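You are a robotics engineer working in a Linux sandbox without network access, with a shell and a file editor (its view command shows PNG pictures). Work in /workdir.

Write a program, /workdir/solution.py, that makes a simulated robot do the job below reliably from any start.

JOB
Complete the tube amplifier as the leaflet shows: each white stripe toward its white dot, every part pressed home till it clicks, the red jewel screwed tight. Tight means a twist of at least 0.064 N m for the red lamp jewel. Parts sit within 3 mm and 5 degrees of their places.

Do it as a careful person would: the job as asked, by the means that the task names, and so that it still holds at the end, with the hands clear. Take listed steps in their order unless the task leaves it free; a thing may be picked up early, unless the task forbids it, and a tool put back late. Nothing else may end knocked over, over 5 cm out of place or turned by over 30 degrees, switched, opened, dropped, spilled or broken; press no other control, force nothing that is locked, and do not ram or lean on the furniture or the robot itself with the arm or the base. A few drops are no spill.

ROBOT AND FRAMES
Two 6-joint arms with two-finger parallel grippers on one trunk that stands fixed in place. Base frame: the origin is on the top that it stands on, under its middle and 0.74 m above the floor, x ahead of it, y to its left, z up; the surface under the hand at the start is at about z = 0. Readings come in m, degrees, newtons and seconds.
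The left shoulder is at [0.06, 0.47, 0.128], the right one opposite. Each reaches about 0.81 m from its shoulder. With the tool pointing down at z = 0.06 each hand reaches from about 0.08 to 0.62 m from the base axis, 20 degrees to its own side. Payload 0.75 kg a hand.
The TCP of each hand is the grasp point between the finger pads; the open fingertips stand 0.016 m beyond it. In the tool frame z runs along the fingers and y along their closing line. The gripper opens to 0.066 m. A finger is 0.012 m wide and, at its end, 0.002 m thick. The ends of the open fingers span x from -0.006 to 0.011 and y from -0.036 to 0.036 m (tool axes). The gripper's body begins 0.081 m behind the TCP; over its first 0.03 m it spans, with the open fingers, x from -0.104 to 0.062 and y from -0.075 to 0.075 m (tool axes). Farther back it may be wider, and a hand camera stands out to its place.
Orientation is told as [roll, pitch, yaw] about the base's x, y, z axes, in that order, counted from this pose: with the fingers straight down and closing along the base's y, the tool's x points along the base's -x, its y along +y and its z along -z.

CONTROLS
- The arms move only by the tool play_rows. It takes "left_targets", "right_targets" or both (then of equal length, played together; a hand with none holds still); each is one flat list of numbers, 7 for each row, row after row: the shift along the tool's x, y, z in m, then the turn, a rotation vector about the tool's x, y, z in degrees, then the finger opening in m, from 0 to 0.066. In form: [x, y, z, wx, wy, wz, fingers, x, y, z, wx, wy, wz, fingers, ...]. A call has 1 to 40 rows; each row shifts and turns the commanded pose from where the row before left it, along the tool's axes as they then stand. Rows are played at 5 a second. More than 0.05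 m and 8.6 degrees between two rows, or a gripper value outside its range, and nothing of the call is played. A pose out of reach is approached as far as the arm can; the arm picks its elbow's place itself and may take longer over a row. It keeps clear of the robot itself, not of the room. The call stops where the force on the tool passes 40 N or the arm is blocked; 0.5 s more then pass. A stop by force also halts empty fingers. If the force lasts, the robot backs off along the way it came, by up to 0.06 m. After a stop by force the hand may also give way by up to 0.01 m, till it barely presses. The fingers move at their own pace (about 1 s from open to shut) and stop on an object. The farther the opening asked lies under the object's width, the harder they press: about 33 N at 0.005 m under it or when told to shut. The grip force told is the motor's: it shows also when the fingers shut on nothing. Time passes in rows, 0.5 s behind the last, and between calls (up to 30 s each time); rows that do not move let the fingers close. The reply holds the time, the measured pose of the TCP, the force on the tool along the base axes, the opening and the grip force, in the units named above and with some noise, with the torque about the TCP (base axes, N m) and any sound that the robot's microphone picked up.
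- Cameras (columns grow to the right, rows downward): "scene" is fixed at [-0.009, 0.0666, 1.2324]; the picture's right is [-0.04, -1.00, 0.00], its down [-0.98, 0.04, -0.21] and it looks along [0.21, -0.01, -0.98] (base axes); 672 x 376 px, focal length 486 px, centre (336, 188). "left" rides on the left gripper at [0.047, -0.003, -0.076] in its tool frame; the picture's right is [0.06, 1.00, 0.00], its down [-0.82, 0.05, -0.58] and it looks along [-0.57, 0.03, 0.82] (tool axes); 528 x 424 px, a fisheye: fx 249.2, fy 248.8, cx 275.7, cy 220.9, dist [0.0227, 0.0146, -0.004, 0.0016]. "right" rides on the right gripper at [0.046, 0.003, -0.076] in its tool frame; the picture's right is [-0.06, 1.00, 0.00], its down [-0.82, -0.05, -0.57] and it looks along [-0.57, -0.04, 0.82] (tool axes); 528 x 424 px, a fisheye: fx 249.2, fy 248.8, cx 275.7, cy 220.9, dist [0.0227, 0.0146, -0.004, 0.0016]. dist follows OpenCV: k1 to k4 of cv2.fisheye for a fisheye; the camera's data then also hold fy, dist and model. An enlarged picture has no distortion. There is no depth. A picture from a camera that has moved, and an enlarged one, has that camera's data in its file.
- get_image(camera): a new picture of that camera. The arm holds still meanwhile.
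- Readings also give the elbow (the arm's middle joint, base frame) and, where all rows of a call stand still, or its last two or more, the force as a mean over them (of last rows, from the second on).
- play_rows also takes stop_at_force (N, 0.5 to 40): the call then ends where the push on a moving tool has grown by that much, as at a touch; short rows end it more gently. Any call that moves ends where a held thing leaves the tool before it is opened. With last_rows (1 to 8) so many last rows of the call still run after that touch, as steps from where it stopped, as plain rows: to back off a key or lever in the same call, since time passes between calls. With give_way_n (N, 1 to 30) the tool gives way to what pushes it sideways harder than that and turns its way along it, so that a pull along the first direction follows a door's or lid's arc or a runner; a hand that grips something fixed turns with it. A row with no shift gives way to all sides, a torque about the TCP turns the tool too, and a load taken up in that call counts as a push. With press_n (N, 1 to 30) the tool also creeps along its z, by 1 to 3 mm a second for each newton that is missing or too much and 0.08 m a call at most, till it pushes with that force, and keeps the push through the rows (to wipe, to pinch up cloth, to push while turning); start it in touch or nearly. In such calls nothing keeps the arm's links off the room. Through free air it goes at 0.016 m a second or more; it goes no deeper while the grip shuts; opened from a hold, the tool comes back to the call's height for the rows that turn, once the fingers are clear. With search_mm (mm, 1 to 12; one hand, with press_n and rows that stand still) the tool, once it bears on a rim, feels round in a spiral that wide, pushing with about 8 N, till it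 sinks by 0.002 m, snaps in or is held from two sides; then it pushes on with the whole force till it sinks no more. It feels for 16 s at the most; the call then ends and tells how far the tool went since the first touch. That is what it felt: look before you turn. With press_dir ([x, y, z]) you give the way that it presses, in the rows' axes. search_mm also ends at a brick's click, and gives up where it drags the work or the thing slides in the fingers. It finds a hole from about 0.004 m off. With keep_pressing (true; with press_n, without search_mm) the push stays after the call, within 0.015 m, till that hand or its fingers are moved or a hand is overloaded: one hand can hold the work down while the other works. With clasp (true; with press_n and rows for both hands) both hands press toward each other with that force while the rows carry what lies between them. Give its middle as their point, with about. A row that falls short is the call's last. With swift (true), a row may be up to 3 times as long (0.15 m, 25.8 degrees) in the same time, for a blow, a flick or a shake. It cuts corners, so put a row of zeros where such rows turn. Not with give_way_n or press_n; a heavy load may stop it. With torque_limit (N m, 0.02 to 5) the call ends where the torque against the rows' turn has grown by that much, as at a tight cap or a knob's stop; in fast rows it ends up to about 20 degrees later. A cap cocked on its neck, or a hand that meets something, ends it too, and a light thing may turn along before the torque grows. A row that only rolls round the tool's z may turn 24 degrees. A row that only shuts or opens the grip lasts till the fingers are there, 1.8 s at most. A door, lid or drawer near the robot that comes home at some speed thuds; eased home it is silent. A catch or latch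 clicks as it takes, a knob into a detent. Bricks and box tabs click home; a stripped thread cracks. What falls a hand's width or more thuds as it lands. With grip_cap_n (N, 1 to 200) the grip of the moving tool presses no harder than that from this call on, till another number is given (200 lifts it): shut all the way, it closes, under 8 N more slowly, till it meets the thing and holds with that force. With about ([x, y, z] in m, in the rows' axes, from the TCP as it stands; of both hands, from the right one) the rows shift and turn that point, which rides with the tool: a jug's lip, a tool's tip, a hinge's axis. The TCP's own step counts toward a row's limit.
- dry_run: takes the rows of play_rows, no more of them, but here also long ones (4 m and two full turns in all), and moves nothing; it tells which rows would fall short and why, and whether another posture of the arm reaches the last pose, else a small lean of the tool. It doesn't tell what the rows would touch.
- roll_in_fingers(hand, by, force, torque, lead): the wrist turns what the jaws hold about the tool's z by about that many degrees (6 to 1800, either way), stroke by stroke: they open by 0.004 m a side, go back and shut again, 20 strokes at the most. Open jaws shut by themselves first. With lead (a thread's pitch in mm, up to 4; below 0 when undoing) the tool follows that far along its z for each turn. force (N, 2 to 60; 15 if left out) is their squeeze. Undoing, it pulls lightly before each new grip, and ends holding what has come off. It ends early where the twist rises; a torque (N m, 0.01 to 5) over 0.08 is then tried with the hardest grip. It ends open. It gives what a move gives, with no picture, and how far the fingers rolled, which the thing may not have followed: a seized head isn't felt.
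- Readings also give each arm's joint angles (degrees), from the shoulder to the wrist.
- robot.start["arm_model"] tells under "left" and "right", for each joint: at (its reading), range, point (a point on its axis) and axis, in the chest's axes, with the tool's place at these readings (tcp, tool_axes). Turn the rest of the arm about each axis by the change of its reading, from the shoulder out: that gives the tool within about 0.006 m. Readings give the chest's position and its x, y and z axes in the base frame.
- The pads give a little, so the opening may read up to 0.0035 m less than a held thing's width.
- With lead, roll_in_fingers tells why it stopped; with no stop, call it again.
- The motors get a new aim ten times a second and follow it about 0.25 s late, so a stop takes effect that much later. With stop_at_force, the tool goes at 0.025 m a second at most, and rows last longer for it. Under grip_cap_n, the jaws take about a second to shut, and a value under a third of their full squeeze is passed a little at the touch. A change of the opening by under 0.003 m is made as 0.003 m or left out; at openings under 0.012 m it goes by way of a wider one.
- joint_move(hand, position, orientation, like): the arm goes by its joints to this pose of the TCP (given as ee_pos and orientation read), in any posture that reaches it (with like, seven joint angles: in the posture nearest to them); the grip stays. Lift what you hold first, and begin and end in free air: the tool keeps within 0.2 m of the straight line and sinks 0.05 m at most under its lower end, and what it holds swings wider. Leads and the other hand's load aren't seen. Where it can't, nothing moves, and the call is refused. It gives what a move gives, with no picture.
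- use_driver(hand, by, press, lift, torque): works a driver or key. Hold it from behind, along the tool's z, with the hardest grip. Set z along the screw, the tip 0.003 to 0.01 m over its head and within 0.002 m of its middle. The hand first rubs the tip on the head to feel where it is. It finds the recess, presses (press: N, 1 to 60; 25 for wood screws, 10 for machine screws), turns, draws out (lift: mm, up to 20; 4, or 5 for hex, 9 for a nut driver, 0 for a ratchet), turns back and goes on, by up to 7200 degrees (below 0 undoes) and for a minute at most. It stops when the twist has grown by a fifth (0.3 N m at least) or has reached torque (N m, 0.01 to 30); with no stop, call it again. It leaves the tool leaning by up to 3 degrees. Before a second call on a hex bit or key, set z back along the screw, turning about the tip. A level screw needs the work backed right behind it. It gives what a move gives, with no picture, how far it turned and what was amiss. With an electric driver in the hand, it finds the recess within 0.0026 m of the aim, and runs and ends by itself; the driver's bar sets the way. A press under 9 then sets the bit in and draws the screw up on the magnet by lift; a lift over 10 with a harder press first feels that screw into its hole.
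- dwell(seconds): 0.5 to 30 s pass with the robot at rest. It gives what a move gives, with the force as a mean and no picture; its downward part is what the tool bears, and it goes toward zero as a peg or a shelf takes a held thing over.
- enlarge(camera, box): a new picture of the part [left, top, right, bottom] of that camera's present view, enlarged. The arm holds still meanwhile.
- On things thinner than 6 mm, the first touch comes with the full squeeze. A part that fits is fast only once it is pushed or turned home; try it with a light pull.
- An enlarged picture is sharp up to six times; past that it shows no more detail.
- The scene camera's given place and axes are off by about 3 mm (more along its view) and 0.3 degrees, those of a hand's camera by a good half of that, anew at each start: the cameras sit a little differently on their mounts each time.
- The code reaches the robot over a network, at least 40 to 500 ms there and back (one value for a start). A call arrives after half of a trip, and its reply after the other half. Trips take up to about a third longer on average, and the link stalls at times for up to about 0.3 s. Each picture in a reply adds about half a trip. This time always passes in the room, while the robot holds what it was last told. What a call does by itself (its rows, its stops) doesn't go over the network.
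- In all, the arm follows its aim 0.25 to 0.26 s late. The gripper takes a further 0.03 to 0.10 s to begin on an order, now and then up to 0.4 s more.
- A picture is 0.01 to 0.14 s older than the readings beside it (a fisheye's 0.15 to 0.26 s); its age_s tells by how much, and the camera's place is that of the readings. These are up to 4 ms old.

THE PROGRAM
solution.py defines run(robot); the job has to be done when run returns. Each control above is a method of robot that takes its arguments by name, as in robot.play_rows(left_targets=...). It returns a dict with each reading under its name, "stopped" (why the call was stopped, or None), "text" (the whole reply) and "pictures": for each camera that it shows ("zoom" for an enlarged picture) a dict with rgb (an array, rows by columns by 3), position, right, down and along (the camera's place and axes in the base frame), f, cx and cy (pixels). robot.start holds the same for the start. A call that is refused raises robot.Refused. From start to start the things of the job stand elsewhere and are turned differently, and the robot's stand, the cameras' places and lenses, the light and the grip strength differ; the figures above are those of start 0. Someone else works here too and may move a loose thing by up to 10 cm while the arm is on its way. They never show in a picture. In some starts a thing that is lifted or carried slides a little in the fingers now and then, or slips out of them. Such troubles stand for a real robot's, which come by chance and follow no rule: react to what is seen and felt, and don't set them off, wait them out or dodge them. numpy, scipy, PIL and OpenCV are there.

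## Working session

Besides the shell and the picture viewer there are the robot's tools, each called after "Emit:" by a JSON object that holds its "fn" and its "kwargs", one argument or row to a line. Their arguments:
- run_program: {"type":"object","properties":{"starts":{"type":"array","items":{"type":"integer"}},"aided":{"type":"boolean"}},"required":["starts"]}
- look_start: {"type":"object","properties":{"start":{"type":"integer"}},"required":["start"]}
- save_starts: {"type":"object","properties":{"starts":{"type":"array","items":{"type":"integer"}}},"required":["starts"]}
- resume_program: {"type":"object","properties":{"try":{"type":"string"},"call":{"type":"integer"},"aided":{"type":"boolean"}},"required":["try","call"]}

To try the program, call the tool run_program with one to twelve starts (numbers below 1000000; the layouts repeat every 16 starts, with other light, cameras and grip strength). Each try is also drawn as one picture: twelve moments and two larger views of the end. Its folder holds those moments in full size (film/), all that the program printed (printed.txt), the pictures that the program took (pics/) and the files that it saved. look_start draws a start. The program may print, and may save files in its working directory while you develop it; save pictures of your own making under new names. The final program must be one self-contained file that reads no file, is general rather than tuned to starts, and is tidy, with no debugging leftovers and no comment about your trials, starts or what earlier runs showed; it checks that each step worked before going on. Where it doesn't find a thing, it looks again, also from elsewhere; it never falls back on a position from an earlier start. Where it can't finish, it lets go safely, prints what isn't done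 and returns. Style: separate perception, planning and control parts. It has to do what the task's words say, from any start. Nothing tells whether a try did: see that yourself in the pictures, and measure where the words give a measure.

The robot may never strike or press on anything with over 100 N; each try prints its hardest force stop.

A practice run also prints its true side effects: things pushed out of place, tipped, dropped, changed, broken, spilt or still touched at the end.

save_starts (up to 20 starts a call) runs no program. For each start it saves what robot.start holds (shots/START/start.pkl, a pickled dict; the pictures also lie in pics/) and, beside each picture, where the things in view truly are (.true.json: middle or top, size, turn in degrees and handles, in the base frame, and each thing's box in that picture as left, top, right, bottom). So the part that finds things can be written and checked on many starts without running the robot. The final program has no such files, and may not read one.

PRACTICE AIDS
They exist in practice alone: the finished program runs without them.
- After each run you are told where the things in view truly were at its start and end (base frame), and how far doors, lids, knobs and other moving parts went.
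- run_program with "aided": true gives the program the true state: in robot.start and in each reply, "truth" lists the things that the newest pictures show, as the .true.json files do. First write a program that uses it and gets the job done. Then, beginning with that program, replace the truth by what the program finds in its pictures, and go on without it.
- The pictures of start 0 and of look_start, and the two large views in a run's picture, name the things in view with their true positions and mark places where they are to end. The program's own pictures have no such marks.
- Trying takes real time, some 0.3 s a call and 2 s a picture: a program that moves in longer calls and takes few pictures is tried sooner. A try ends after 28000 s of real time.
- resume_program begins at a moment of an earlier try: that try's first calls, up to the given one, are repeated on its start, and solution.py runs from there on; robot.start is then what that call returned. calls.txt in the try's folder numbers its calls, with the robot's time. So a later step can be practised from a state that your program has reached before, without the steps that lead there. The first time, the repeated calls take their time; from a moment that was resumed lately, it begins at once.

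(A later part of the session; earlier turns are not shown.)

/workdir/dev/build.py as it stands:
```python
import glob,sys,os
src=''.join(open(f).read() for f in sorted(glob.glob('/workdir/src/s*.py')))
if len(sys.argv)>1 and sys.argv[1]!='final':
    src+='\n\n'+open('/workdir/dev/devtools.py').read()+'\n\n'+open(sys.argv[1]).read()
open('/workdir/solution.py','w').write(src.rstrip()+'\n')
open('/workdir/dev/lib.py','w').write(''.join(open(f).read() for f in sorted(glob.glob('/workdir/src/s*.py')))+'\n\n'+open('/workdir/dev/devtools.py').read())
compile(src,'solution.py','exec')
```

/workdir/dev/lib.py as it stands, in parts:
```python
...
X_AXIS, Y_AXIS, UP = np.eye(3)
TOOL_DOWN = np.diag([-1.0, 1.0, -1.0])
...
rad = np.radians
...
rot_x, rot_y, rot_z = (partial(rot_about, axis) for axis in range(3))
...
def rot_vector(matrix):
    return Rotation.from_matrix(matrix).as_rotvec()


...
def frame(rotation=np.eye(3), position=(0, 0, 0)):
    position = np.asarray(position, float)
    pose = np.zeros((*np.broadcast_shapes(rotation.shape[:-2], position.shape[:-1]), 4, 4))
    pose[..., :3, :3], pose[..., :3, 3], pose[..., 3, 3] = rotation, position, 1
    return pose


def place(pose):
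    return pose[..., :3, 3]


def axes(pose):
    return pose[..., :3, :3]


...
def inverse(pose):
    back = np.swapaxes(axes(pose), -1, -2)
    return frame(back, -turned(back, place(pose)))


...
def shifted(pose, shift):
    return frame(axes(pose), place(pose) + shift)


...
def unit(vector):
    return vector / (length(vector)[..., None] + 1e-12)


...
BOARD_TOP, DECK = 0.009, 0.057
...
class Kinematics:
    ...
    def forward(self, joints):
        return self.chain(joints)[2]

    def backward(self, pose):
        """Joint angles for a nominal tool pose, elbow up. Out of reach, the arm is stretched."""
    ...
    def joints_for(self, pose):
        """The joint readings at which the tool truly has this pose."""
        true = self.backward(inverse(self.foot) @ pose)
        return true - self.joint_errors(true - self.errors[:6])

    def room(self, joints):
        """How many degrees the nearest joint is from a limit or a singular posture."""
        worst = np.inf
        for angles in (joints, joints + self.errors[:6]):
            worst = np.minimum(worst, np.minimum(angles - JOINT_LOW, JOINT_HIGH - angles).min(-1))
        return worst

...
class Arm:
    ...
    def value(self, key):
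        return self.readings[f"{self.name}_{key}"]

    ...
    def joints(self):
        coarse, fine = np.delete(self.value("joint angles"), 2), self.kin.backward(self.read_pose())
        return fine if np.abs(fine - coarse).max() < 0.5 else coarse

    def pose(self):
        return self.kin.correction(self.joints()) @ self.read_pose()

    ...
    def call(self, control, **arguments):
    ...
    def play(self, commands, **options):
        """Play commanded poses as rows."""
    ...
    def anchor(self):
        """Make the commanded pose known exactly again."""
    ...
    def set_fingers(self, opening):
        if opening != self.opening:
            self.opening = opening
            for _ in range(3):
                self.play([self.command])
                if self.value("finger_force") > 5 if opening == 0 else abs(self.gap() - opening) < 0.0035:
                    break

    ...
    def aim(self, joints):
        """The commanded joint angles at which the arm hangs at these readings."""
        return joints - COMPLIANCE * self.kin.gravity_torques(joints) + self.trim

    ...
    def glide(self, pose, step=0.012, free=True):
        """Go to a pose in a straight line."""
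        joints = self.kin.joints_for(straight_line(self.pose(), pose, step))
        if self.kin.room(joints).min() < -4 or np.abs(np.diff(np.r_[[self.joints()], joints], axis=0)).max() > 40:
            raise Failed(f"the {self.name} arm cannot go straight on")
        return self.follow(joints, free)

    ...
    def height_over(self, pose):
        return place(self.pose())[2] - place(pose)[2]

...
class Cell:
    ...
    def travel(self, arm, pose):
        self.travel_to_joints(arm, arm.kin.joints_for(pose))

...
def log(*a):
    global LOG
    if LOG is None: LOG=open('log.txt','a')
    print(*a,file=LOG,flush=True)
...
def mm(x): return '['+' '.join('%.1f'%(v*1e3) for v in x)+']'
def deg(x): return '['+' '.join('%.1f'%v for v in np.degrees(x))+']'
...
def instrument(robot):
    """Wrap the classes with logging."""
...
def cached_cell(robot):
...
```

```bash
cd /workdir; for s in 100 105 101; do grep -E "^FILL|BEAR|measure_at_rest|FEEL_IN|!!" runs/019_start$s/log.txt | cut -c1-170 | awk '{ if ($1=="BEAR") {last=$0; if (!first) {print $0; first=1}} else { if (last) print last; last=""; first=0; print $0} }' | sed -e 's/score.*at \[/at [/' -e 's/known.*//' | head -60; done
```

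```text
FILL@283 t287 0 blue capacitor 1
FEEL_IN@338 t402 tilt 0.4 q[ 44.  30.  63.   1.  87. -70.]
  BEAR 9 blue capacitor [-0.4 0.4 10.1] [2.8, -3.1, 7.4] {}
  BEAR 24 blue capacitor [0.5 -0.3 -0.4] [1.9, -0.6, 23.5] {'snap': 1}
  measure_at_rest@351 blue capacitor r=0.817 at [70.3 -11.2 57.7] axis [-0.0 0.4] roll -0.0 
FILL@351 t416 1 blue capacitor 2
FEEL_IN@410 t513 tilt 0.1 q[ 48.  41.  44.   1.  96. 103.]
  BEAR 9 blue capacitor [-0.8 -0.4 7.8] [-0.2, 1.0, 5.4] {}
  BEAR 20 blue capacitor [-0.5 -0.4 0.6] [-1.3, 1.6, 19.3] {'snap': 1}
  measure_at_rest@421 blue capacitor r=0.814 at [70.4 -65.0 58.0] axis [-1.0 -0.2] roll -0.1 
FILL@421 t525 2 black power tube 1
FEEL_IN@438 t551 tilt 0.3 q[ 34.  -1. 104.   1.  77. -68.]
  BEAR 6 black power tube [-0.6 1.9 12.7] [-0.4, 1.1, 4.8] {}
  BEAR 16 black power tube [-1.0 0.1 -0.5] [0.0, -0.7, 22.0] {'snap': 1}
  measure_at_rest@464 black power tube r=0.743 at [-3.6 142.8 56.8] axis [0.0 -0.1] roll -0.1 
FILL@464 t577 3 black power tube 2
FEEL_IN@520 t683 tilt 0.2 q[ 43.   6.  95.   0.  80. -49.]
  BEAR 6 black power tube [-0.5 -0.5 11.3] [1.9, -1.9, 4.9] {}
  BEAR 16 black power tube [0.3 -0.5 -0.2] [2.4, -0.7, 21.3] {'snap': 1}
  measure_at_rest@531 black power tube r=0.739 at [-3.7 76.8 56.6] axis [0.0 -0.1] roll -0.8 
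FILL@531 t694 4 black power tube 3
FEEL_IN@599 t813 tilt 0.9 q[48. 16. 81.  1. 83. 17.]
  BEAR 6 black power tube [-1.2 1.5 10.9] [0.6, -0.4, 3.7] {}
  BEAR 20 black power tube [2.1 0.9 -2.1] [1.6, -0.5, 22.5] {'snap': 1}
  measure_at_rest@633 black power tube r=0.712 at [-3.6 10.8 56.3] axis [0.3 0.0] roll -1.1 
FILL@633 t851 5 black power tube 4
FEEL_IN@690 t952 tilt 0.1 q[  54.   25.   66.    1.   89. -147.]
  BEAR 6 black power tube [-0.7 0.7 12.1] [1.0, -1.6, 3.2] {}
  BEAR 20 black power tube [-0.6 -0.0 -0.2] [1.0, -0.5, 21.3] {'snap': 1}
  measure_at_rest@702 black power tube r=0.742 at [-3.8 -55.0 57.0] axis [-0.0 0.1] roll -1.2 
FILL@702 t964 6 brown rectifier
FEEL_IN@744 t1042 tilt 8.2 q[62. 36. 48. -9. 89. 30.]
  BEAR 6 brown rectifier [-2.5 -1.2 12.8] [1.1, 2.8, 10.0] {}
  BEAR 6 brown rectifier [-1.5 -1.6 12.6] [-3.0, -3.9, 5.1] {}
!! feel_in@774 Failed: the brown rectifier did not go into its seat
FILL@775 t1076 6 brown rectifier
FEEL_IN@781 t1080 tilt 8.7 q[61. 36. 48. -8. 90. 31.]
  BEAR 6 brown rectifier [-0.4 -1.5 12.6] [1.0, 1.3, 7.4] {}
  BEAR 6 brown rectifier [0.1 -0.6 12.3] [1.4, 2.7, 10.8] {}
!! feel_in@810 Failed: the brown rectifier did not go into its seat
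FILL@811 t1112 6 brown rectifier
FEEL_IN@817 t1118 tilt 9.1 q[62. 36. 48. -9. 89. 30.]
  BEAR 6 brown rectifier [-1.5 -1.3 12.3] [1.2, 3.3, 9.0] {}
  BEAR 6 brown rectifier [-0.8 -0.8 12.4] [2.8, 3.5, 12.1] {}
!! feel_in@846 Failed: the brown rectifier did not go into its seat
FILL@847 t1150 6 brown rectifier
FEEL_IN@854 t1156 tilt 9.8 q[62. 35. 49. -9. 88. 31.]
  BEAR 6 brown rectifier [-0.3 -2.3 12.3] [0.4, 0.5, 7.7] {}
  BEAR 6 brown rectifier [0.6 -1.9 11.9] [0.7, 1.5, 10.8] {}
!! feel_in@884 Failed: the brown rectifier did not go into its seat
FILL@885 t1190 6 brown rectifier
FEEL_IN@891 t1194 tilt 10.1 q[62. 35. 50. -9. 88. 30.]
  BEAR 6 brown rectifier [-0.3 -1.0 12.6] [1.6, 1.6, 5.1] {}
  BEAR 16 brown rectifier [1.0 -1.3 -0.4] [4.2, 6.6, 18.8] {'snap': 1}
  measure_at_rest@921 brown rectifier r=0.756 at [-3.5 -135.5 55.4] axis [0.2 0.1] roll -1.2 
FILL@921 t1226 7 small tube 1
!! line_up@1000 Failed: the stripe of the small tube was not found
FILL@1000 t1348 7 small tube 1
FEEL_IN@1015 t1365 tilt 0.5 q[ 40.  -9. 121.   1.  69.   4.]
  BEAR 5 small tube [-1.4 0.8 6.8] [0.3, -0.1, 4.3] {}
FILL@292 t284 0 blue capacitor 1
FEEL_IN@333 t378 tilt 16.2 q[54. 48. 33. -4. 87. 28.]
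  BEAR 9 blue capacitor [0.9 0.3 5.5] [3.4, 3.5, 8.6] {}
  BEAR 27 blue capacitor [-1.1 -0.8 -0.5] [-1.6, -4.7, 23.0] {'snap': 1}
  measure_at_rest@346 blue capacitor r=0.823 at [70.1 -11.0 57.7] axis [-1.2 -1.1] roll 0.0 
FILL@346 t391 1 blue capacitor 2
FEEL_IN@385 t456 tilt 7.3 q[ 47.  44.  39.   9.  95. -56.]
  BEAR 9 blue capacitor [0.5 -0.6 7.0] [1.0, 1.9, 6.8] {}
  BEAR 16 blue capacitor [0.2 -0.5 -0.3] [0.8, 1.4, 16.5] {'snap': 1}
  measure_at_rest@395 blue capacitor r=0.841 at [70.2 -65.0 57.4] axis [0.1 -0.5] roll -0.2 
FILL@395 t466 2 black power tube 1
FEEL_IN@412 t493 tilt 0.2 q[ 47.  10.  90.   3.  78. -92.]
  BEAR 6 black power tube [-0.8 0.1 11.9] [0.6, -0.4, 2.8] {}
  BEAR 20 black power tube [-0.1 -0.9 -0.5] [0.2, -1.1, 25.0] {'snap': 1}
  measure_at_rest@424 black power tube r=0.771 at [-4.0 142.4 56.7] axis [0.1 0.0] roll -0.1 
FILL@424 t505 3 black power tube 2
FEEL_IN@481 t600 tilt 0.4 q[  52.   19.   76.    3.   83. -116.]
  BEAR 6 black power tube [-0.2 0.1 11.3] [0.4, -2.0, 4.3] {}
  BEAR 16 black power tube [-0.4 -0.5 -0.6] [0.9, -2.5, 17.5] {'snap': 1}
  measure_at_rest@492 black power tube r=0.739 at [-4.1 76.2 57.0] axis [-0.1 0.1] roll -0.1 
FILL@492 t613 4 black power tube 3
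FEEL_IN@530 t678 tilt 16.0 q[  63.   41.   42.   -8.   87. -133.]
  BEAR 6 black power tube [-1.4 -1.0 6.1] [1.7, 3.7, 2.1] {}
  BEAR 20 black power tube [0.6 -0.2 0.4] [1.9, 3.7, 21.9] {'snap': 1}
  measure_at_rest@541 black power tube r=0.672 at [-2.7 10.1 56.2] axis [-0.5 0.6] roll -0.1 
FILL@541 t691 5 black power tube 4
FEEL_IN@580 t757 tilt 0.1 q[ 56.  38.  45.   3.  99. -75.]
  BEAR 6 black power tube [0.4 0.0 6.2] [1.1, 0.6, 2.1] {}
  BEAR 20 black power tube [0.1 -0.2 -0.5] [0.9, 2.7, 25.7] {'snap': 1}
  measure_at_rest@591 black power tube r=0.770 at [-4.3 -55.3 56.2] axis [0.2 0.2] roll -0.0 
FILL@591 t768 6 brown rectifier
FEEL_IN@643 t839 tilt 0.4 q[ 50.  21.  72.   4.  89. 123.]
  BEAR 6 brown rectifier [-0.4 -0.7 11.6] [-0.8, -1.1, 1.5] {}
  BEAR 16 brown rectifier [0.3 -0.2 -0.8] [2.6, 3.2, 19.3] {'snap': 1}
  measure_at_rest@654 brown rectifier r=0.743 at [-4.2 -135.9 55.7] axis [0.2 0.1] roll -0.7 
FILL@654 t850 7 small tube 1
FEEL_IN@696 t930 tilt 0.2 q[ 53.   4. 106.   3.  69.  24.]
  BEAR 5 small tube [-0.1 1.6 6.1] [0.4, -0.5, 2.7] {}
  BEAR 16 small tube [0.2 -0.7 -0.7] [2.9, -2.5, 20.1] {'snap': 1}
  measure_at_rest@708 small tube r=0.705 at [-68.7 149.0 58.5] axis [0.2 0.1] roll 1.0 
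FILL@708 t942 8 small tube 2
FEEL_IN@746 t1013 tilt 0.2 q[58. 11. 95.  3. 71. 50.]
  BEAR 5 small tube [-0.4 0.8 5.4] [2.1, -1.6, 3.6] {}
  BEAR 16 small tube [0.3 -0.3 -0.6] [1.5, -0.6, 18.1] {'snap': 1}
  measure_at_rest@757 small tube r=0.692 at [-68.7 95.1 58.5] axis [0.2 0.0] roll 0.9 
FILL@757 t1023 9 small tube 3
FEEL_IN@802 t1106 tilt 0.3 q[  62.   19.   83.    3.   76. -108.]
  BEAR 5 small tube [-0.4 1.6 6.6] [0.0, -0.3, 1.9] {}
  BEAR 16 small tube [-0.1 -0.3 -0.3] [0.8, -3.0, 20.6] {'snap': 1}
  measure_at_rest@814 small tube r=0.702 at [-68.6 40.5 58.7] axis [-0.4 -0.0] roll -0.1 
FILL@814 t1118 10 tube shield 1
FEEL_IN@853 t1193 tilt 0.5 q[  53.   -0.   99.    3.   79. -158.]
  BEAR 4 tube shield [-1.1 -0.6 57.7] [-0.4, -1.4, 2.2] {}
  BEAR 4 tube shield [-1.4 0.4 47.9] [0.4, -0.2, 0.9] {}
FEEL_IN@860 t1202 tilt 0.5 q[  53.    1.  102.    4.   76. -159.]
  BEAR 4 tube shield [-1.3 1.0 7.4] [-0.2, -0.7, 1.2] {}
  BEAR 4 tube shield [-1.1 1.7 10.2] [0.4, 0.7, 2.1] {'pop': 1}
!! feel_in@865 Failed: the tube shield did not go into its seat
FILL@866 t1210 7 small tube 1
!! line_up@920 Failed: the stripe of the small tube was not found
FILL@292 t272 0 blue capacitor 1
FEEL_IN@328 t350 tilt 15.8 q[53. 47. 33.  0. 86.  1.]
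  BEAR 9 blue capacitor [-1.5 -2.1 7.0] [3.6, 5.2, 7.8] {}
  BEAR 20 blue capacitor [-1.8 -2.5 0.5] [2.7, 2.7, 22.8] {'snap': 1}
  measure_at_rest@339 blue capacitor r=0.825 at [70.6 -10.2 59.2] axis [-2.5 -3.1] roll -0.0 
FILL@339 t361 1 blue capacitor 2
FEEL_IN@379 t424 tilt 8.4 q[ 49.  41.  44.   3.  89. -18.]
  BEAR 9 blue capacitor [-1.0 -2.1 5.9] [4.4, 5.3, 10.3] {}
  BEAR 27 blue capacitor [-1.4 -3.2 0.9] [1.8, 2.4, 29.0] {'snap': 1}
  measure_at_rest@392 blue capacitor r=0.805 at [70.4 -64.3 59.1] axis [-2.0 -3.9] roll -0.1 
  measure_at_rest@394 blue capacitor r=0.808 at [70.5 -64.3 59.2] axis [-2.0 -3.9] roll -0.1 
!! check@394 Failed: the blue capacitor does not sit right
FILL@394 t437 1 blue capacitor 2
!! take@409 Failed: the part does not come free
FILL@409 t455 1 blue capacitor 2
!! take@423 Failed: the part does not come free
FILL@423 t472 1 blue capacitor 2
FEEL_IN@463 t547 tilt 8.3 q[49. 44. 39.  3. 93. -8.]
  BEAR 9 blue capacitor [-1.4 -1.2 5.0] [3.5, 5.2, 15.1] {}
  BEAR 16 blue capacitor [-1.8 -1.5 0.3] [-4.2, -2.5, 17.5] {'snap': 1}
  measure_at_rest@473 blue capacitor r=0.826 at [67.3 -66.9 58.3] axis [1.1 1.0] roll -0.2 
  measure_at_rest@475 blue capacitor r=0.821 at [67.2 -66.9 58.2] axis [1.1 1.0] roll -0.0 
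!! check@475 Failed: the blue capacitor does not sit right
FILL@475 t557 1 blue capacitor 2
!! take@489 Failed: the right arm cannot go straight on
FILL@489 t573 1 blue capacitor 2
!! take@613 Failed: no blue capacitor was seen where a hand can take it
FILL@613 t698 1 blue capacitor 2
!! close_on@622 Lost: the fingers did not get round the blue capacitor
FILL@622 t742 1 blue capacitor 2
!! close_on@683 Lost: the fingers did not get round the blue capacitor
FILL@683 t824 1 blue capacitor 2
!! close_on@742 Lost: the fingers did not get round the blue capacitor
FILL@742 t903 1 blue capacitor 2
FEEL_IN@833 t1040 tilt 8.1 q[ 48.  45.  37.   7.  94. -49.]
  BEAR 9 blue capacitor [1.2 -2.7 11.3] [3.6, 5.0, 14.3] {}
  BEAR 20 blue capacitor [-2.8 -2.2 0.6] [-5.2, -3.5, 18.5] {'snap': 1}
  measure_at_rest@848 blue capacitor r=0.839 at [67.2 -67.3 58.4] axis [0.6 0.4] roll 0.1 
  measure_at_rest@850 blue capacitor r=0.839 at [67.2 -67.3 58.4] axis [0.6 0.4] roll -0.0 
!! check@850 Failed: the blue capacitor does not sit right
FILL@850 t1056 1 blue capacitor 2
!! take@863 Failed: the part does not come free
FILL@863 t1073 1 blue capacitor 2
FEEL_IN@914 t1180 tilt 23.4 q[ 52.  42.  46.   9.  69. -26.]
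  BEAR 9 blue capacitor [0.0 3.2 0.0] [1.3, -3.0, 7.2] {}
  BEAR 33 blue capacitor [0.3 3.5 -5.8] [2.8, -5.0, 32.2] {}
!! press@924 Failed: the blue capacitor did not click
FILL@925 t1192 1 blue capacitor 2
FEEL_IN@937 t1202 tilt 22.3 q[ 52.  44.  43.  11.  72. -34.]
  BEAR 9 blue capacitor [-2.8 3.0 0.0] [-2.4, 1.4, 4.0] {}
  BEAR 33 blue capacitor [-2.9 3.2 -5.7] [0.6, -2.0, 32.4] {}
!! press@947 Failed: the blue capacitor did not click
FILL@948 t1214 1 blue capacitor 2
FEEL_IN@959 t1223 tilt 20.6 q[ 52.  46.  41.   9.  75. -33.]
  BEAR 9 blue capacitor [-0.8 4.6 0.5] [-1.5, 4.0, 3.4] {}
  BEAR 33 blue capacitor [-1.1 5.2 -6.9] [1.8, -1.4, 31.0] {}
!! press@969 Failed: the blue capacitor did not click
!! put_down@970 Failed: there is no free place for the blue capacitor
!! put_down@970 Failed: there is no free place for the blue capacitor
!! put_down@970 Failed: there is no free place for the blue capacitor
```

```bash
cd /workdir; for s in 100 105; do awk '/^FILL.*shield/{p=1} /^FILL.*(small|knob)/{p=0} p' runs/019_start$s/log.txt | grep -E "^FILL|BEAR|measure_at_rest|FEEL_IN|!!|PRESS" | cut -c1-170 | sed -e 's/score.*at \[/at [/' -e 's/known.*//' -e 's/tube shield//' | head -90; done
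```

```text
FILL@1185 t1629 10  1
FEEL_IN@1220 t1698 tilt 0.7 q[ 40. -12. 113.   1.  80.  63.]
  BEAR 4  [-0.5 0.2 56.8] [-0.6, -0.8, 0.9] {}
  BEAR 4  [0.0 0.2 54.8] [1.0, -1.5, 2.1] {}
  BEAR 4  [-0.2 0.6 53.0] [0.9, -0.3, 1.7] {}
  BEAR 4  [-0.2 0.6 50.6] [1.3, -0.7, 0.9] {}
  BEAR 4  [-0.3 1.0 48.6] [0.7, -0.1, 1.6] {}
FEEL_IN@1226 t1705 tilt 0.7 q[ 40. -10. 115.   1.  77.  63.]
  BEAR 4  [0.1 0.4 6.9] [2.0, -1.6, 1.4] {}
  BEAR 4  [-0.2 0.3 5.6] [1.0, -1.8, 2.0] {}
  BEAR 4  [-0.3 0.5 4.5] [1.3, -1.2, 0.9] {}
  BEAR 4  [-0.0 0.6 3.8] [0.8, -1.1, 2.0] {}
PRESS@1231 t1712 
  BEAR 12  [0.2 0.2 1.3] [1.4, -0.8, 14.8] {}
  BEAR 16  [0.6 0.0 0.2] [0.6, 0.0, 19.0] {'snap': 1}
  measure_at_rest@1239  r=0.791 at [-68.9 149.2 57.4] axis [0.2 -0.0] roll 0.0 
FILL@1239 t1719 11  2
FEEL_IN@1275 t1780 tilt 0.4 q[ 47.  -5. 105.   1.  80. 143.]
  BEAR 4  [-0.9 1.3 58.7] [-0.7, 1.1, 0.4] {}
  BEAR 4  [-0.7 1.0 56.0] [0.0, -1.2, 1.2] {}
  BEAR 4  [-1.1 1.1 53.3] [0.5, 0.4, 1.6] {}
  BEAR 4  [-0.6 0.7 51.9] [0.3, 0.4, 1.6] {}
  BEAR 4  [-0.6 0.6 49.6] [0.3, 0.7, 1.5] {}
  BEAR 4  [-1.0 0.6 47.9] [0.4, -1.7, 2.0] {}
FEEL_IN@1282 t1788 tilt 0.4 q[ 47.  -5. 109.   1.  76. 143.]
  BEAR 4  [-0.4 0.4 6.8] [1.5, -1.7, 1.2] {}
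  BEAR 4  [-0.5 0.4 5.2] [3.1, -2.0, 1.6] {}
  BEAR 4  [-0.4 0.4 4.4] [1.8, -1.2, 2.0] {}
  BEAR 4  [-0.4 0.4 4.0] [0.4, -1.3, 1.9] {}
PRESS@1287 t1795 
  BEAR 12  [-0.5 0.4 1.5] [1.0, -0.5, 13.5] {}
  BEAR 16  [-0.5 0.4 1.4] [1.3, -0.5, 20.5] {}
  BEAR 20  [-0.3 0.1 0.3] [1.9, -1.3, 24.0] {'snap': 1}
  measure_at_rest@1296  r=0.761 at [-68.9 95.0 57.7] axis [0.2 -0.2] roll -0.6 
FILL@1296 t1804 12  3
FEEL_IN@1338 t1876 tilt 0.1 q[  53.    2.   97.    1.   82. -158.]
  BEAR 4  [-0.4 1.1 56.4] [1.0, -0.8, 1.2] {}
  BEAR 4  [-0.8 1.6 54.1] [-0.6, -0.6, 1.3] {}
  BEAR 4  [-0.6 1.1 52.6] [-0.2, 0.0, 2.2] {}
  BEAR 4  [-0.3 1.0 50.7] [1.2, -1.6, 1.3] {}
  BEAR 4  [-0.5 0.9 48.7] [0.7, -1.1, 2.1] {}
FEEL_IN@1344 t1883 tilt 0.1 q[  53.    3.  100.    1.   78. -158.]
  BEAR 4  [-0.2 0.5 6.8] [0.7, -2.4, 1.9] {}
  BEAR 4  [-0.5 0.6 5.0] [2.6, -2.0, 2.6] {}
  BEAR 4  [-0.4 0.7 3.7] [1.0, -0.9, 1.8] {}
PRESS@1348 t1889 
  BEAR 12  [-0.7 0.7 1.1] [0.8, -1.7, 14.7] {}
  BEAR 16  [0.0 0.1 0.0] [0.7, -0.7, 19.3] {'snap': 1}
  measure_at_rest@1356  r=0.764 at [-68.9 41.1 57.4] axis [0.3 0.0] roll -0.3 
FILL@814 t1118 10  1
FEEL_IN@853 t1193 tilt 0.5 q[  53.   -0.   99.    3.   79. -158.]
  BEAR 4  [-1.1 -0.6 57.7] [-0.4, -1.4, 2.2] {}
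  BEAR 4  [-1.4 0.1 55.3] [0.4, -1.5, 1.1] {}
  BEAR 4  [-1.5 0.4 52.8] [0.7, -0.4, 1.7] {}
  BEAR 4  [-1.6 0.6 51.4] [0.8, -1.7, 1.7] {}
  BEAR 4  [-1.5 0.6 49.2] [-1.1, -0.4, 1.3] {}
  BEAR 4  [-1.4 0.4 47.9] [0.4, -0.2, 0.9] {}
FEEL_IN@860 t1202 tilt 0.5 q[  53.    1.  102.    4.   76. -159.]
  BEAR 4  [-1.3 1.0 7.4] [-0.2, -0.7, 1.2] {}
  BEAR 4  [-1.4 1.0 7.3] [-1.1, 0.2, 3.8] {}
  BEAR 4  [-1.1 1.7 10.2] [0.4, 0.7, 2.1] {'pop': 1}
!! feel_in@865 Failed: the  did not go into its seat
FILL@946 t1328 10  1
FEEL_IN@966 t1367 tilt 0.4 q[  53.    0.   99.    3.   79. -158.]
  BEAR 4  [-1.1 -0.1 59.1] [0.3, 1.5, 0.5] {}
  BEAR 4  [-1.1 -0.2 57.9] [0.0, -0.6, 2.3] {}
  BEAR 4  [-0.9 -0.4 56.5] [0.5, -0.2, 1.6] {}
  BEAR 4  [-0.8 -0.2 54.4] [0.1, -0.5, 2.4] {}
  BEAR 4  [-0.6 -0.1 53.2] [0.5, -0.8, 1.6] {}
  BEAR 4  [-0.9 -0.2 51.7] [-0.1, -1.6, 2.6] {}
  BEAR 4  [-0.7 -0.2 50.5] [0.2, -0.4, 1.3] {}
  BEAR 4  [-0.3 -0.3 49.0] [-0.7, -0.9, 1.7] {}
FEEL_IN@975 t1377 tilt 0.4 q[  53.    1.  102.    3.   75. -158.]
  BEAR 4  [-1.3 -0.0 7.2] [0.7, -1.7, 2.7] {}
  BEAR 4  [-1.1 0.2 6.1] [-0.1, -2.0, 2.1] {}
  BEAR 4  [-1.0 0.1 5.1] [0.4, -1.0, 1.5] {}
  BEAR 4  [-1.0 0.0 4.0] [1.2, -0.6, 2.1] {}
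PRESS@980 t1383 
  BEAR 12  [-1.4 0.4 1.0] [1.7, -1.8, 13.0] {}
  BEAR 16  [-0.7 0.1 0.1] [0.6, -0.4, 19.5] {}
  BEAR 20  [-0.7 -0.1 -0.2] [0.5, -0.9, 21.3] {}
  BEAR 24  [-0.6 0.0 -1.6] [-0.6, 0.2, 23.5] {'snap': 1}
  measure_at_rest@990  r=0.768 at [-69.2 148.8 57.3] axis [0.1 -0.0] roll -0.1 
FILL@990 t1392 11  2
FEEL_IN@1027 t1446 tilt 0.1 q[ 57.   8.  88.   2.  82. 106.]
  BEAR 4  [-1.8 0.5 57.9] [-0.5, 0.1, 1.5] {}
  BEAR 4  [-2.0 0.9 55.7] [0.5, -0.6, 1.9] {}
  BEAR 4  [-1.8 0.4 53.3] [0.2, -0.5, 2.4] {}
  BEAR 4  [-1.3 0.2 51.0] [1.5, -1.4, 1.8] {}
  BEAR 4  [-1.3 0.1 49.3] [1.0, -2.0, 2.1] {}
  BEAR 4  [-1.1 0.2 47.8] [0.8, -1.4, 1.7] {}
FEEL_IN@1034 t1453 tilt 0.1 q[ 57.   9.  91.   3.  78. 106.]
  BEAR 4  [-1.1 0.3 7.6] [0.4, 0.1, 3.0] {}
  BEAR 4  [-1.1 0.3 7.6] [-0.4, -0.7, 5.7] {}
  BEAR 4  [-0.3 1.1 8.2] [1.9, -1.2, 4.8] {}
  BEAR 4  [-0.1 0.9 7.7] [2.0, -1.0, 5.1] {}
  BEAR 4  [-0.0 0.9 7.7] [-0.5, -0.2, 3.7] {}
  BEAR 4  [-0.5 1.1 8.1] [-0.9, -0.4, 3.0] {}
  BEAR 4  [-0.5 1.1 8.1] [0.1, 0.1, 5.2] {}
  BEAR 4  [-0.7 0.8 8.1] [-0.4, -0.5, 4.0] {}
  BEAR 4  [-0.7 0.8 8.1] [0.3, -0.1, 5.0] {}
  BEAR 4  [-0.0 1.1 8.5] [2.2, -0.6, 1.5] {}
  BEAR 4  [-0.2 1.2 7.9] [1.5, -1.0, 5.0] {}
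  BEAR 4  [-0.3 1.0 7.6] [0.1, -1.3, 5.8] {}
  BEAR 4  [-0.9 1.2 8.0] [0.0, -1.8, 3.3] {}
  BEAR 4  [-0.9 1.0 7.7] [0.0, -1.2, 3.3] {}
  BEAR 4  [-0.5 0.6 8.9] [1.8, -0.8, 2.5] {}
  BEAR 4  [-0.6 0.6 7.9] [0.1, -2.1, 3.5] {}
  BEAR 4  [-0.5 0.4 7.6] [-0.1, -0.9, 5.2] {}
  BEAR 4  [0.0 0.7 6.8] [1.2, -1.1, 0.9] {}
  BEAR 4  [0.0 1.1 5.2] [1.0, 0.2, 1.3] {}
  BEAR 4  [0.0 0.9 4.6] [1.8, -1.8, 3.0] {}
  BEAR 4  [0.0 1.0 3.7] [1.8, -1.2, 2.0] {}
PRESS@1063 t1484 
  BEAR 12  [0.1 0.6 1.3] [0.9, -1.8, 13.4] {}
  BEAR 16  [-0.0 0.7 1.1] [1.3, -1.4, 19.8] {}
  BEAR 20  [-0.0 0.6 1.0] [1.4, -1.9, 24.8] {}
  BEAR 24  [-0.1 0.6 0.8] [1.2, -1.5, 26.7] {}
  BEAR 27  [-0.3 0.9 -0.3] [-0.2, -0.4, 27.3] {}
  BEAR 30  [-0.3 0.9 -2.9] [1.5, -0.6, 28.4] {}
  BEAR 33  [-0.0 0.3 -5.8] [1.6, -3.5, 28.8] {'snap': 1}
  measure_at_rest@1076  r=0.780 at [-69.0 95.3 57.5] axis [0.1 -0.1] roll -0.0 
FILL@1076 t1497 12  3
FEEL_IN@1115 t1562 tilt 7.7 q[ 60.  12.  83.   6.  75. 158.]
  BEAR 4  [-1.0 1.7 56.9] [-0.9, 0.8, 1.0] {}
  BEAR 4  [-1.0 1.8 53.3] [0.7, -0.1, 1.3] {}
  BEAR 4  [-0.4 1.0 50.7] [0.7, -0.3, 1.5] {}
  BEAR 4  [-0.4 1.1 47.6] [1.0, -1.5, 1.6] {}
FEEL_IN@1120 t1568 tilt 7.7 q[ 60.  13.  86.   6.  72. 157.]
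  BEAR 4  [-0.2 0.6 6.6] [1.5, -2.1, 1.4] {}
  BEAR 4  [-0.5 0.4 5.2] [0.5, -2.2, 0.9] {}
  BEAR 4  [-0.3 0.4 2.7] [1.2, -1.5, 1.4] {}
PRESS@1124 t1573 
  BEAR 12  [-0.2 0.8 1.3] [1.3, -2.0, 15.6] {}
  BEAR 16  [-0.1 0.7 1.1] [1.0, -1.3, 21.9] {}
  BEAR 20  [-0.3 1.0 0.8] [1.4, -2.4, 23.6] {}
  BEAR 24  [-0.4 1.7 -0.1] [1.7, -3.4, 23.5] {}
  BEAR 27  [-0.9 2.0 -3.8] [2.4, -4.9, 23.3] {}
  BEAR 30  [-1.0 4.1 -10.8] [1.5, -4.4, 24.5] {'pop': 1}
```

```bash
cd /workdir
cat > dev/e20.py <<'E'
def run(robot):
    robot=instrument(robot); cell=cached_cell(robot)
    arm=cell.arms[1]; out=[]
    for xy in ((-0.069,0.04),(0.07,-0.065),(-0.066,-0.105)):
        P=frame(TOOL_DOWN@rot_z(rad(-40)),(*xy,0.17))
        if arm.kin.room(arm.kin.joints_for(P))<0: continue
        cell.travel(arm,shifted(P,UP*0.03))
        for rep in range(6):
            if arm.adrift: arm.anchor()
            arm.glide(shifted(P,UP*0.03)); 
            for h in (0.022,0.018,0.014):
                arm.glide(shifted(P,UP*h)); log('STEP',xy,h,mm(place(arm.pose())-place(P)-UP*h))
            a=arm.pose(); q=arm.joints()
            # the direction in the command's axes that gives a truly vertical move
            q2=arm.kin.joints_for(shifted(a,-0.01*UP)); c0=arm.kin.backward(arm.command)
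            d=place(inverse(arm.command)@arm.kin.forward(c0+arm.aim(q2)-arm.aim(q)))
            for k in range(2):
                r=arm.play([arm.command]*(2+rep%3),press_n=[2,4][rep//3],press_dir=unit(d).tolist())
                b=arm.pose(); log('CREEP',2+rep%3,mm(place(b)-place(a)),deg(rot_vector(axes(b)@axes(a).T)),(arm.joints()-q).round(2),r['t']); a=b; q=arm.joints()
            arm.play([arm.command]*2); b=arm.pose(); log('STILL',mm(place(b)-place(a))); a=b
            arm.play([arm.command@frame(position=(0,0,0.002))]); b=arm.pose(); log('ROW2',mm(place(b)-place(a)))
            arm.adrift=True
E
python3 dev/build.py dev/e20.py
```

```text
(no output)
```

Emit:
{"fn": "run_program", "kwargs": {
  "starts": [12]
}}

```text
start 12: the program ran to its end; ended at 64 s after 58 calls; force stops 0; side effects: none; picture: runs/020_start12/film.png
truly, at the start (base frame, m): amplifier chassis middle [0.347, 0.03, 0.069], turned -90.0 degrees; small tube middle [0.14, -0.14, 0.01], turned -110.0 degrees; small tube middle [0.239, -0.422, 0.01], turned -90.0 degrees; small tube middle [0.399, -0.286, 0.019], turned -141.0 degrees; blue capacitor middle [0.178, 0.186, 0.022], turned -175.0 degrees; blue capacitor middle [0.498, 0.237, 0.02], turned -49.0 degrees; brown rectifier tube middle [0.392, 0.31, 0.034], turned -85.0 degrees; black power tube middle [0.335, 0.275, 0.058], turned -113.0 degrees; black power tube middle [0.145, 0.342, 0.015], turned -98.0 degrees; black power tube middle [0.371, 0.403, 0.024], turned -33.0 degrees; black power tube middle [0.524, 0.119, 0.015], turned 105.0 degrees; tube shield middle [0.147, -0.063, 0.013], turned 7.0 degrees; tube shield middle [0.3, -0.285, 0.04], turned -78.0 degrees; tube shield middle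 [0.437, -0.207, 0.022], turned 153.0 degrees; pointer knob middle [0.261, -0.229, 0.019], turned -90.0 degrees; pointer knob middle [0.369, -0.381, 0.019], turned -83.0 degrees
truly, at the end (base frame, m): amplifier chassis middle [0.347, 0.03, 0.069], turned -90.0 degrees; small tube middle [0.14, -0.14, 0.01], turned -110.0 degrees; small tube middle [0.239, -0.422, 0.01], turned -90.0 degrees; small tube middle [0.399, -0.286, 0.019], turned -141.0 degrees; blue capacitor middle [0.178, 0.186, 0.022], turned -175.0 degrees; blue capacitor middle [0.498, 0.237, 0.02], turned -49.0 degrees; brown rectifier tube middle [0.392, 0.31, 0.034], turned -85.0 degrees; black power tube middle [0.335, 0.275, 0.058], turned -113.0 degrees; black power tube middle [0.145, 0.342, 0.015], turned -98.0 degrees; black power tube middle [0.371, 0.403, 0.024], turned -33.0 degrees; black power tube middle [0.524, 0.119, 0.015], turned 105.0 degrees; tube shield middle [0.147, -0.063, 0.013], turned 7.0 degrees; tube shield middle [0.3, -0.285, 0.04], turned -78.0 degrees; tube shield middle [0.437, -0.207, 0.022], turned 153.0 degrees; pointer knob middle [0.261, -0.229, 0.019], turned -90.0 degrees; pointer knob middle [0.369, -0.381, 0.019], turned -83.0 degrees
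```

```bash
cd /workdir; cat runs/020_start12/printed.txt | tail -5; cut -c1-330 runs/020_start12/log.txt | sed -n 1,40p; grep -v "^    #" runs/020_start12/log.txt | tail -42
```

```text
    #1 t0.9 l join p[-88.3 107.5 298.8] F[-1.6, 1.8, -3.4] T[-0.05, -0.03, -0.01] gap 65.9/0 
    #2 t3.5 l play10 p[-47.1 437.0 323.9] F[2.9, -0.1, 2.0] T[0.01, -0.04, 0.08] gap 65.9/0 
    #3 t4.4 r join p[-20.6 -163.8 251.6] F[-0.6, -1.8, -1.8] T[0.06, -0.02, 0.01] gap 65.9/0 
    #4 t7.0 r play10 p[-44.4 -491.8 324.4] F[2.6, 0.4, 2.7] T[-0.05, -0.09, -0.04] gap 65.9/0 
    #5 t10.3 r play13 p[-66.9 -103.3 201.4] F[-2.3, -4.5, -1.8] T[-0.07, 0.04, 0.07] gap 65.9/0 
    #6 t11.2 r play1 p[-66.5 -103.3 199.0] F[2.0, 5.9, 1.2] T[0.02, 0.02, -0.03] gap 65.9/0 
    #7 t12.0 r play1 p[-65.7 -105.1 191.9] F[3.2, 6.3, 0.8] T[-0.06, 0.01, -0.12] gap 65.9/0 
STEP (-0.066, -0.105) 0.022 [0.3 -0.1 -0.1]
    #8 t12.9 r play1 p[-64.0 -105.4 187.7] F[-0.7, 0.5, 1.8] T[-0.03, 0.11, -0.05] gap 65.9/0 
STEP (-0.066, -0.105) 0.018 [2.0 -0.4 -0.3]
    #9 t13.8 r play1 p[-64.5 -105.6 182.9] F[0.5, 0.4, 1.1] T[-0.06, 0.02, -0.01] gap 65.9/0 
STEP (-0.066, -0.105) 0.014 [1.5 -0.6 -1.1]
    #10 t14.8 r play2 p[-64.8 -105.7 180.8] F[0.1, -0.4, 2.3] T[-0.09, -0.01, -0.02] gap 65.9/0 
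CREEP 2 [-0.3 -0.1 -2.1] [-0.0 -0.0 -0.0] [ 0.03 -0.03  0.45 -0.   -0.42  0.05] 14.8
    #11 t15.9 r play2 p[-64.9 -105.8 178.3] F[0.2, 0.6, 0.9] T[-0.07, 0.01, -0.01] gap 65.9/0 
CREEP 2 [-0.1 -0.0 -2.5] [-0.1 0.1 -0.0] [-0.01  0.08  0.35  0.04 -0.34  0.01] 15.9
    #12 t16.9 r play2 p[-65.0 -105.8 178.0] F[1.0, -1.1, 1.3] T[-0.04, -0.05, -0.01] gap 65.9/0 
STILL [-0.1 -0.0 -0.3]
    #13 t17.8 r play1 p[-64.9 -105.8 176.1] F[0.9, 1.3, 2.0] T[-0.1, -0.01, 0.0] gap 65.9/0 
ROW2 [0.1 -0.0 -1.9]
    #14 t18.6 r join p[-65.8 -107.4 175.7] F[-0.9, -0.8, -0.8] T[-0.04, 0.03, -0.03] gap 65.9/0 
    #15 t19.9 r play3 p[-66.0 -106.9 199.6] F[-0.7, -1.7, -1.3] T[0.06, -0.02, 0.04] gap 65.9/0 
    #16 t20.8 r play1 p[-65.7 -105.3 192.3] F[0.4, 0.3, 2.3] T[-0.04, 0.03, 0.09] gap 65.9/0 
STEP (-0.066, -0.105) 0.022 [0.3 -0.3 0.3]
    #17 t21.6 r play1 p[-65.5 -104.9 187.3] F[2.9, 2.7, 1.2] T[-0.02, 0.05, -0.03] gap 65.9/0 
STEP (-0.066, -0.105) 0.018 [0.5 0.1 -0.7]
    #18 t22.5 r play1 p[-65.4 -105.4 182.8] F[0.4, 0.0, 2.4] T[0.07, 0.01, 0.05] gap 65.9/0 
STEP (-0.066, -0.105) 0.014 [0.6 -0.4 -1.2]
    #19 t23.7 r play3 p[-65.7 -105.5 180.6] F[0.4, -0.3, 1.4] T[-0.05, 0.07, 0.04] gap 65.9/0 
CREEP 3 [-0.3 -0.1 -2.2] [-0.0 -0.0 -0.0] [ 0.03 -0.03  0.47 -0.   -0.43  0.05] 23.7
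    #20 t25.0 r play3 p[-65.7 -105.7 177.0] F[0.8, 0.6, 2.1] T[-0.04, 0.07, 0.05] gap 65.9/0 
CREEP 3 [-0.0 -0.1 -3.6] [-0.0 -0.0 -0.0] [-0.01  0.02  0.66 -0.   -0.68  0.03] 25.0
    #21 t26.1 r play2 p[-65.8 -105.8 176.8] F[-0.2, 1.4, 0.8] T[-0.03, 0.04, 0.04] gap 65.9/0 
STILL [-0.1 -0.1 -0.2]
    #22 t26.9 r play1 p[-65.8 -105.5 174.4] F[0.5, 0.6, 1.8] T[-0.04, 0.08, 0.03] gap 65.9/0 
ROW2 [0.0 0.3 -2.4]
    #23 t27.8 r join p[-65.6 -106.1 174.5] F[1.3, 0.1, -0.4] T[-0.05, 0.05, -0.02] gap 65.9/0 
    #24 t29.0 r play3 p[-66.9 -105.8 200.5] F[-1.8, -4.6, -1.3] T[0.04, 0.01, 0.0] gap 65.9/0 
    #25 t29.9 r play1 p[-65.4 -104.5 192.7] F[2.1, 5.1, 1.5] T[-0.06, 0.04, -0.08] gap 65.9/0 
STEP (-0.066, -0.105) 0.022 [0.6 0.5 0.7]
STEP (-0.066, -0.105) 0.022 [0.3 -0.1 -0.1]
STEP (-0.066, -0.105) 0.018 [2.0 -0.4 -0.3]
STEP (-0.066, -0.105) 0.014 [1.5 -0.6 -1.1]
CREEP 2 [-0.3 -0.1 -2.1] [-0.0 -0.0 -0.0] [ 0.03 -0.03  0.45 -0.   -0.42  0.05] 14.8
CREEP 2 [-0.1 -0.0 -2.5] [-0.1 0.1 -0.0] [-0.01  0.08  0.35  0.04 -0.34  0.01] 15.9
STILL [-0.1 -0.0 -0.3]
ROW2 [0.1 -0.0 -1.9]
STEP (-0.066, -0.105) 0.022 [0.3 -0.3 0.3]
STEP (-0.066, -0.105) 0.018 [0.5 0.1 -0.7]
STEP (-0.066, -0.105) 0.014 [0.6 -0.4 -1.2]
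CREEP 3 [-0.3 -0.1 -2.2] [-0.0 -0.0 -0.0] [ 0.03 -0.03  0.47 -0.   -0.43  0.05] 23.7
CREEP 3 [-0.0 -0.1 -3.6] [-0.0 -0.0 -0.0] [-0.01  0.02  0.66 -0.   -0.68  0.03] 25.0
STILL [-0.1 -0.1 -0.2]
ROW2 [0.0 0.3 -2.4]
STEP (-0.066, -0.105) 0.022 [0.6 0.5 0.7]
STEP (-0.066, -0.105) 0.018 [-0.0 0.2 -1.4]
STEP (-0.066, -0.105) 0.014 [0.2 -0.3 0.2]
CREEP 4 [0.1 0.4 -4.3] [0.1 -0.0 -0.1] [-0.01  0.04  0.76  0.05 -0.93  0.04] 33.1
CREEP 4 [0.2 -0.1 -6.1] [-0.1 0.1 0.0] [-0.04  0.15  0.94  0.04 -1.   -0.09] 34.5
STILL [-0.0 -0.1 -0.2]
ROW2 [0.1 0.1 -1.2]
STEP (-0.066, -0.105) 0.022 [0.4 0.3 0.7]
STEP (-0.066, -0.105) 0.018 [0.3 -0.2 1.0]
STEP (-0.066, -0.105) 0.014 [0.5 0.1 0.7]
CREEP 2 [-0.3 -0.3 -4.9] [-0.1 0.1 -0.0] [ 0.    0.04  0.88  0.04 -0.82  0.05] 42.3
CREEP 2 [0.3 0.4 -4.2] [0.1 -0.1 0.1] [ 0.01  0.09  0.66 -0.04 -0.85 -0.04] 43.3
STILL [-0.1 -0.0 -0.3]
ROW2 [-0.6 -0.6 -3.7]
STEP (-0.066, -0.105) 0.022 [-0.1 0.2 1.4]
STEP (-0.066, -0.105) 0.018 [0.3 -0.3 0.2]
STEP (-0.066, -0.105) 0.014 [-0.5 0.8 -0.7]
CREEP 3 [-0.3 -0.1 -7.6] [-0.1 0.1 -0.1] [ 0.02  0.11  1.29  0.03 -1.3   0.08] 51.2
CREEP 3 [-0.1 0.0 -7.3] [0.1 -0.1 0.0] [ 0.03  0.04  1.34 -0.04 -1.47  0.01] 52.5
STILL [-0.0 0.0 -0.5]
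ROW2 [0.4 0.3 -1.2]
STEP (-0.066, -0.105) 0.022 [0.4 0.9 -0.2]
STEP (-0.066, -0.105) 0.018 [0.3 0.3 1.9]
STEP (-0.066, -0.105) 0.014 [0.4 0.3 -0.5]
CREEP 4 [-0.1 -0.6 -12.2] [-0.2 0.1 -0.0] [-0.01  0.18  2.05 -0.02 -2.02  0.01] 60.8
CREEP 4 [-0.2 1.0 -9.8] [0.1 0.1 0.0] [ 0.05  0.32  1.39  0.08 -1.75  0.03] 62.2
STILL [-0.1 -0.0 -0.5]
ROW2 [0.0 -0.1 -0.7]
```

```bash
cd /workdir; cat > dev/e21.py <<'E'
def down_dir(arm):
    a=arm.pose(); q=arm.joints()
    q2=arm.kin.joints_for(shifted(a,-0.01*UP)); c0=arm.kin.backward(arm.command)
    return unit(place(inverse(arm.command)@arm.kin.forward(c0+arm.aim(q2)-arm.aim(q))))
def run(robot):
    robot=instrument(robot); cell=cached_cell(robot)
    arm=cell.arms[1]; arm.set_fingers(0.0)
    for xy in ((-0.035,0.02),(0.035,-0.09)):
        P=min((frame(TOOL_DOWN@rot_z(rad(y)),(*xy,DECK+0.016)) for y in range(0,360,30)),key=lambda p:abs(arm.kin.joints_for(p)[5]))
        cell.travel(arm,shifted(P,UP*0.05))
        for force,keep in ((2,False),(4,False),(4,True),(20,False),(20,True)):
            arm.glide(shifted(P,UP*0.03),free=False); arm.anchor()
            arm.glide(shifted(P,UP*0.012)); arm.glide(shifted(P,UP*0.006)); log('POISED',xy,force,keep,mm(place(arm.pose())-place(P)))
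            d=down_dir(arm); h0=arm.height_over(P)
            for k in range(3):
                r=arm.play([arm.command]*8,press_n=force,press_dir=d.tolist(),**({'keep_pressing':True} if keep else {}))
                log('CREEP',mm(place(arm.pose())-place(P)),arm.value('force'))
            arm.call('dwell',seconds=1.0); log('DWELL',mm(place(arm.pose())-place(P)),arm.value('force'))
            arm.command=arm.command@frame(position=d*(h0-arm.height_over(P)))
            arm.glide(shifted(P,UP*0.02),free=False); log('UP20',mm(place(arm.pose())-place(P)))
            arm.glide(shifted(P,UP*0.03),free=False); log('UP30',mm(place(arm.pose())-place(P)))
E
python3 dev/build.py dev/e21.py
```

```text
(no output)
```

Emit:
{"fn": "run_program", "kwargs": {
  "starts": [12]
}}

```text
start 12: the program ran to its end; ended at 165 s after 113 calls; force stops 0; side effects: amp chassis is still touched; picture: runs/021_start12/film.png
truly, at the start (base frame, m): amplifier chassis middle [0.347, 0.03, 0.069], turned -90.0 degrees; small tube middle [0.14, -0.14, 0.01], turned -110.0 degrees; small tube middle [0.239, -0.422, 0.01], turned -90.0 degrees; small tube middle [0.399, -0.286, 0.019], turned -141.0 degrees; blue capacitor middle [0.178, 0.186, 0.022], turned -175.0 degrees; blue capacitor middle [0.498, 0.237, 0.02], turned -49.0 degrees; brown rectifier tube middle [0.392, 0.31, 0.034], turned -85.0 degrees; black power tube middle [0.335, 0.275, 0.058], turned -113.0 degrees; black power tube middle [0.145, 0.342, 0.015], turned -98.0 degrees; black power tube middle [0.371, 0.403, 0.024], turned -33.0 degrees; black power tube middle [0.524, 0.119, 0.015], turned 105.0 degrees; tube shield middle [0.147, -0.063, 0.013], turned 7.0 degrees; tube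 shield middle [0.3, -0.285, 0.04], turned -78.0 degrees; tube shield middle [0.437, -0.207, 0.022], turned 153.0 degrees; pointer knob middle [0.261, -0.229, 0.019], turned -90.0 degrees; pointer knob middle [0.369, -0.381, 0.019], turned -83.0 degrees
truly, at the end (base frame, m): amplifier chassis middle [0.348, 0.031, 0.069], turned -90.0 degrees; small tube middle [0.14, -0.14, 0.01], turned -110.0 degrees; small tube middle [0.239, -0.422, 0.01], turned -90.0 degrees; small tube middle [0.401, -0.285, 0.019], turned -141.0 degrees; blue capacitor middle [0.178, 0.183, 0.022], turned -131.0 degrees; blue capacitor middle [0.499, 0.238, 0.02], turned -50.0 degrees; brown rectifier tube middle [0.393, 0.311, 0.034], turned -85.0 degrees; black power tube middle [0.336, 0.276, 0.058], turned -113.0 degrees; black power tube middle [0.145, 0.342, 0.015], turned -98.0 degrees; black power tube middle [0.372, 0.404, 0.025], turned -33.0 degrees; black power tube middle [0.524, 0.119, 0.015], turned 105.0 degrees; tube shield middle [0.147, -0.063, 0.013], turned 7.0 degrees; tube shield middle [0.302, -0.284, 0.04], turned -78.0 degrees; tube shield middle [0.439, -0.206, 0.022], turned 154.0 degrees; pointer knob middle [0.263, -0.228, 0.019], turned -90.0 degrees; pointer knob middle [0.371, -0.38, 0.019], turned -83.0 degrees
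```

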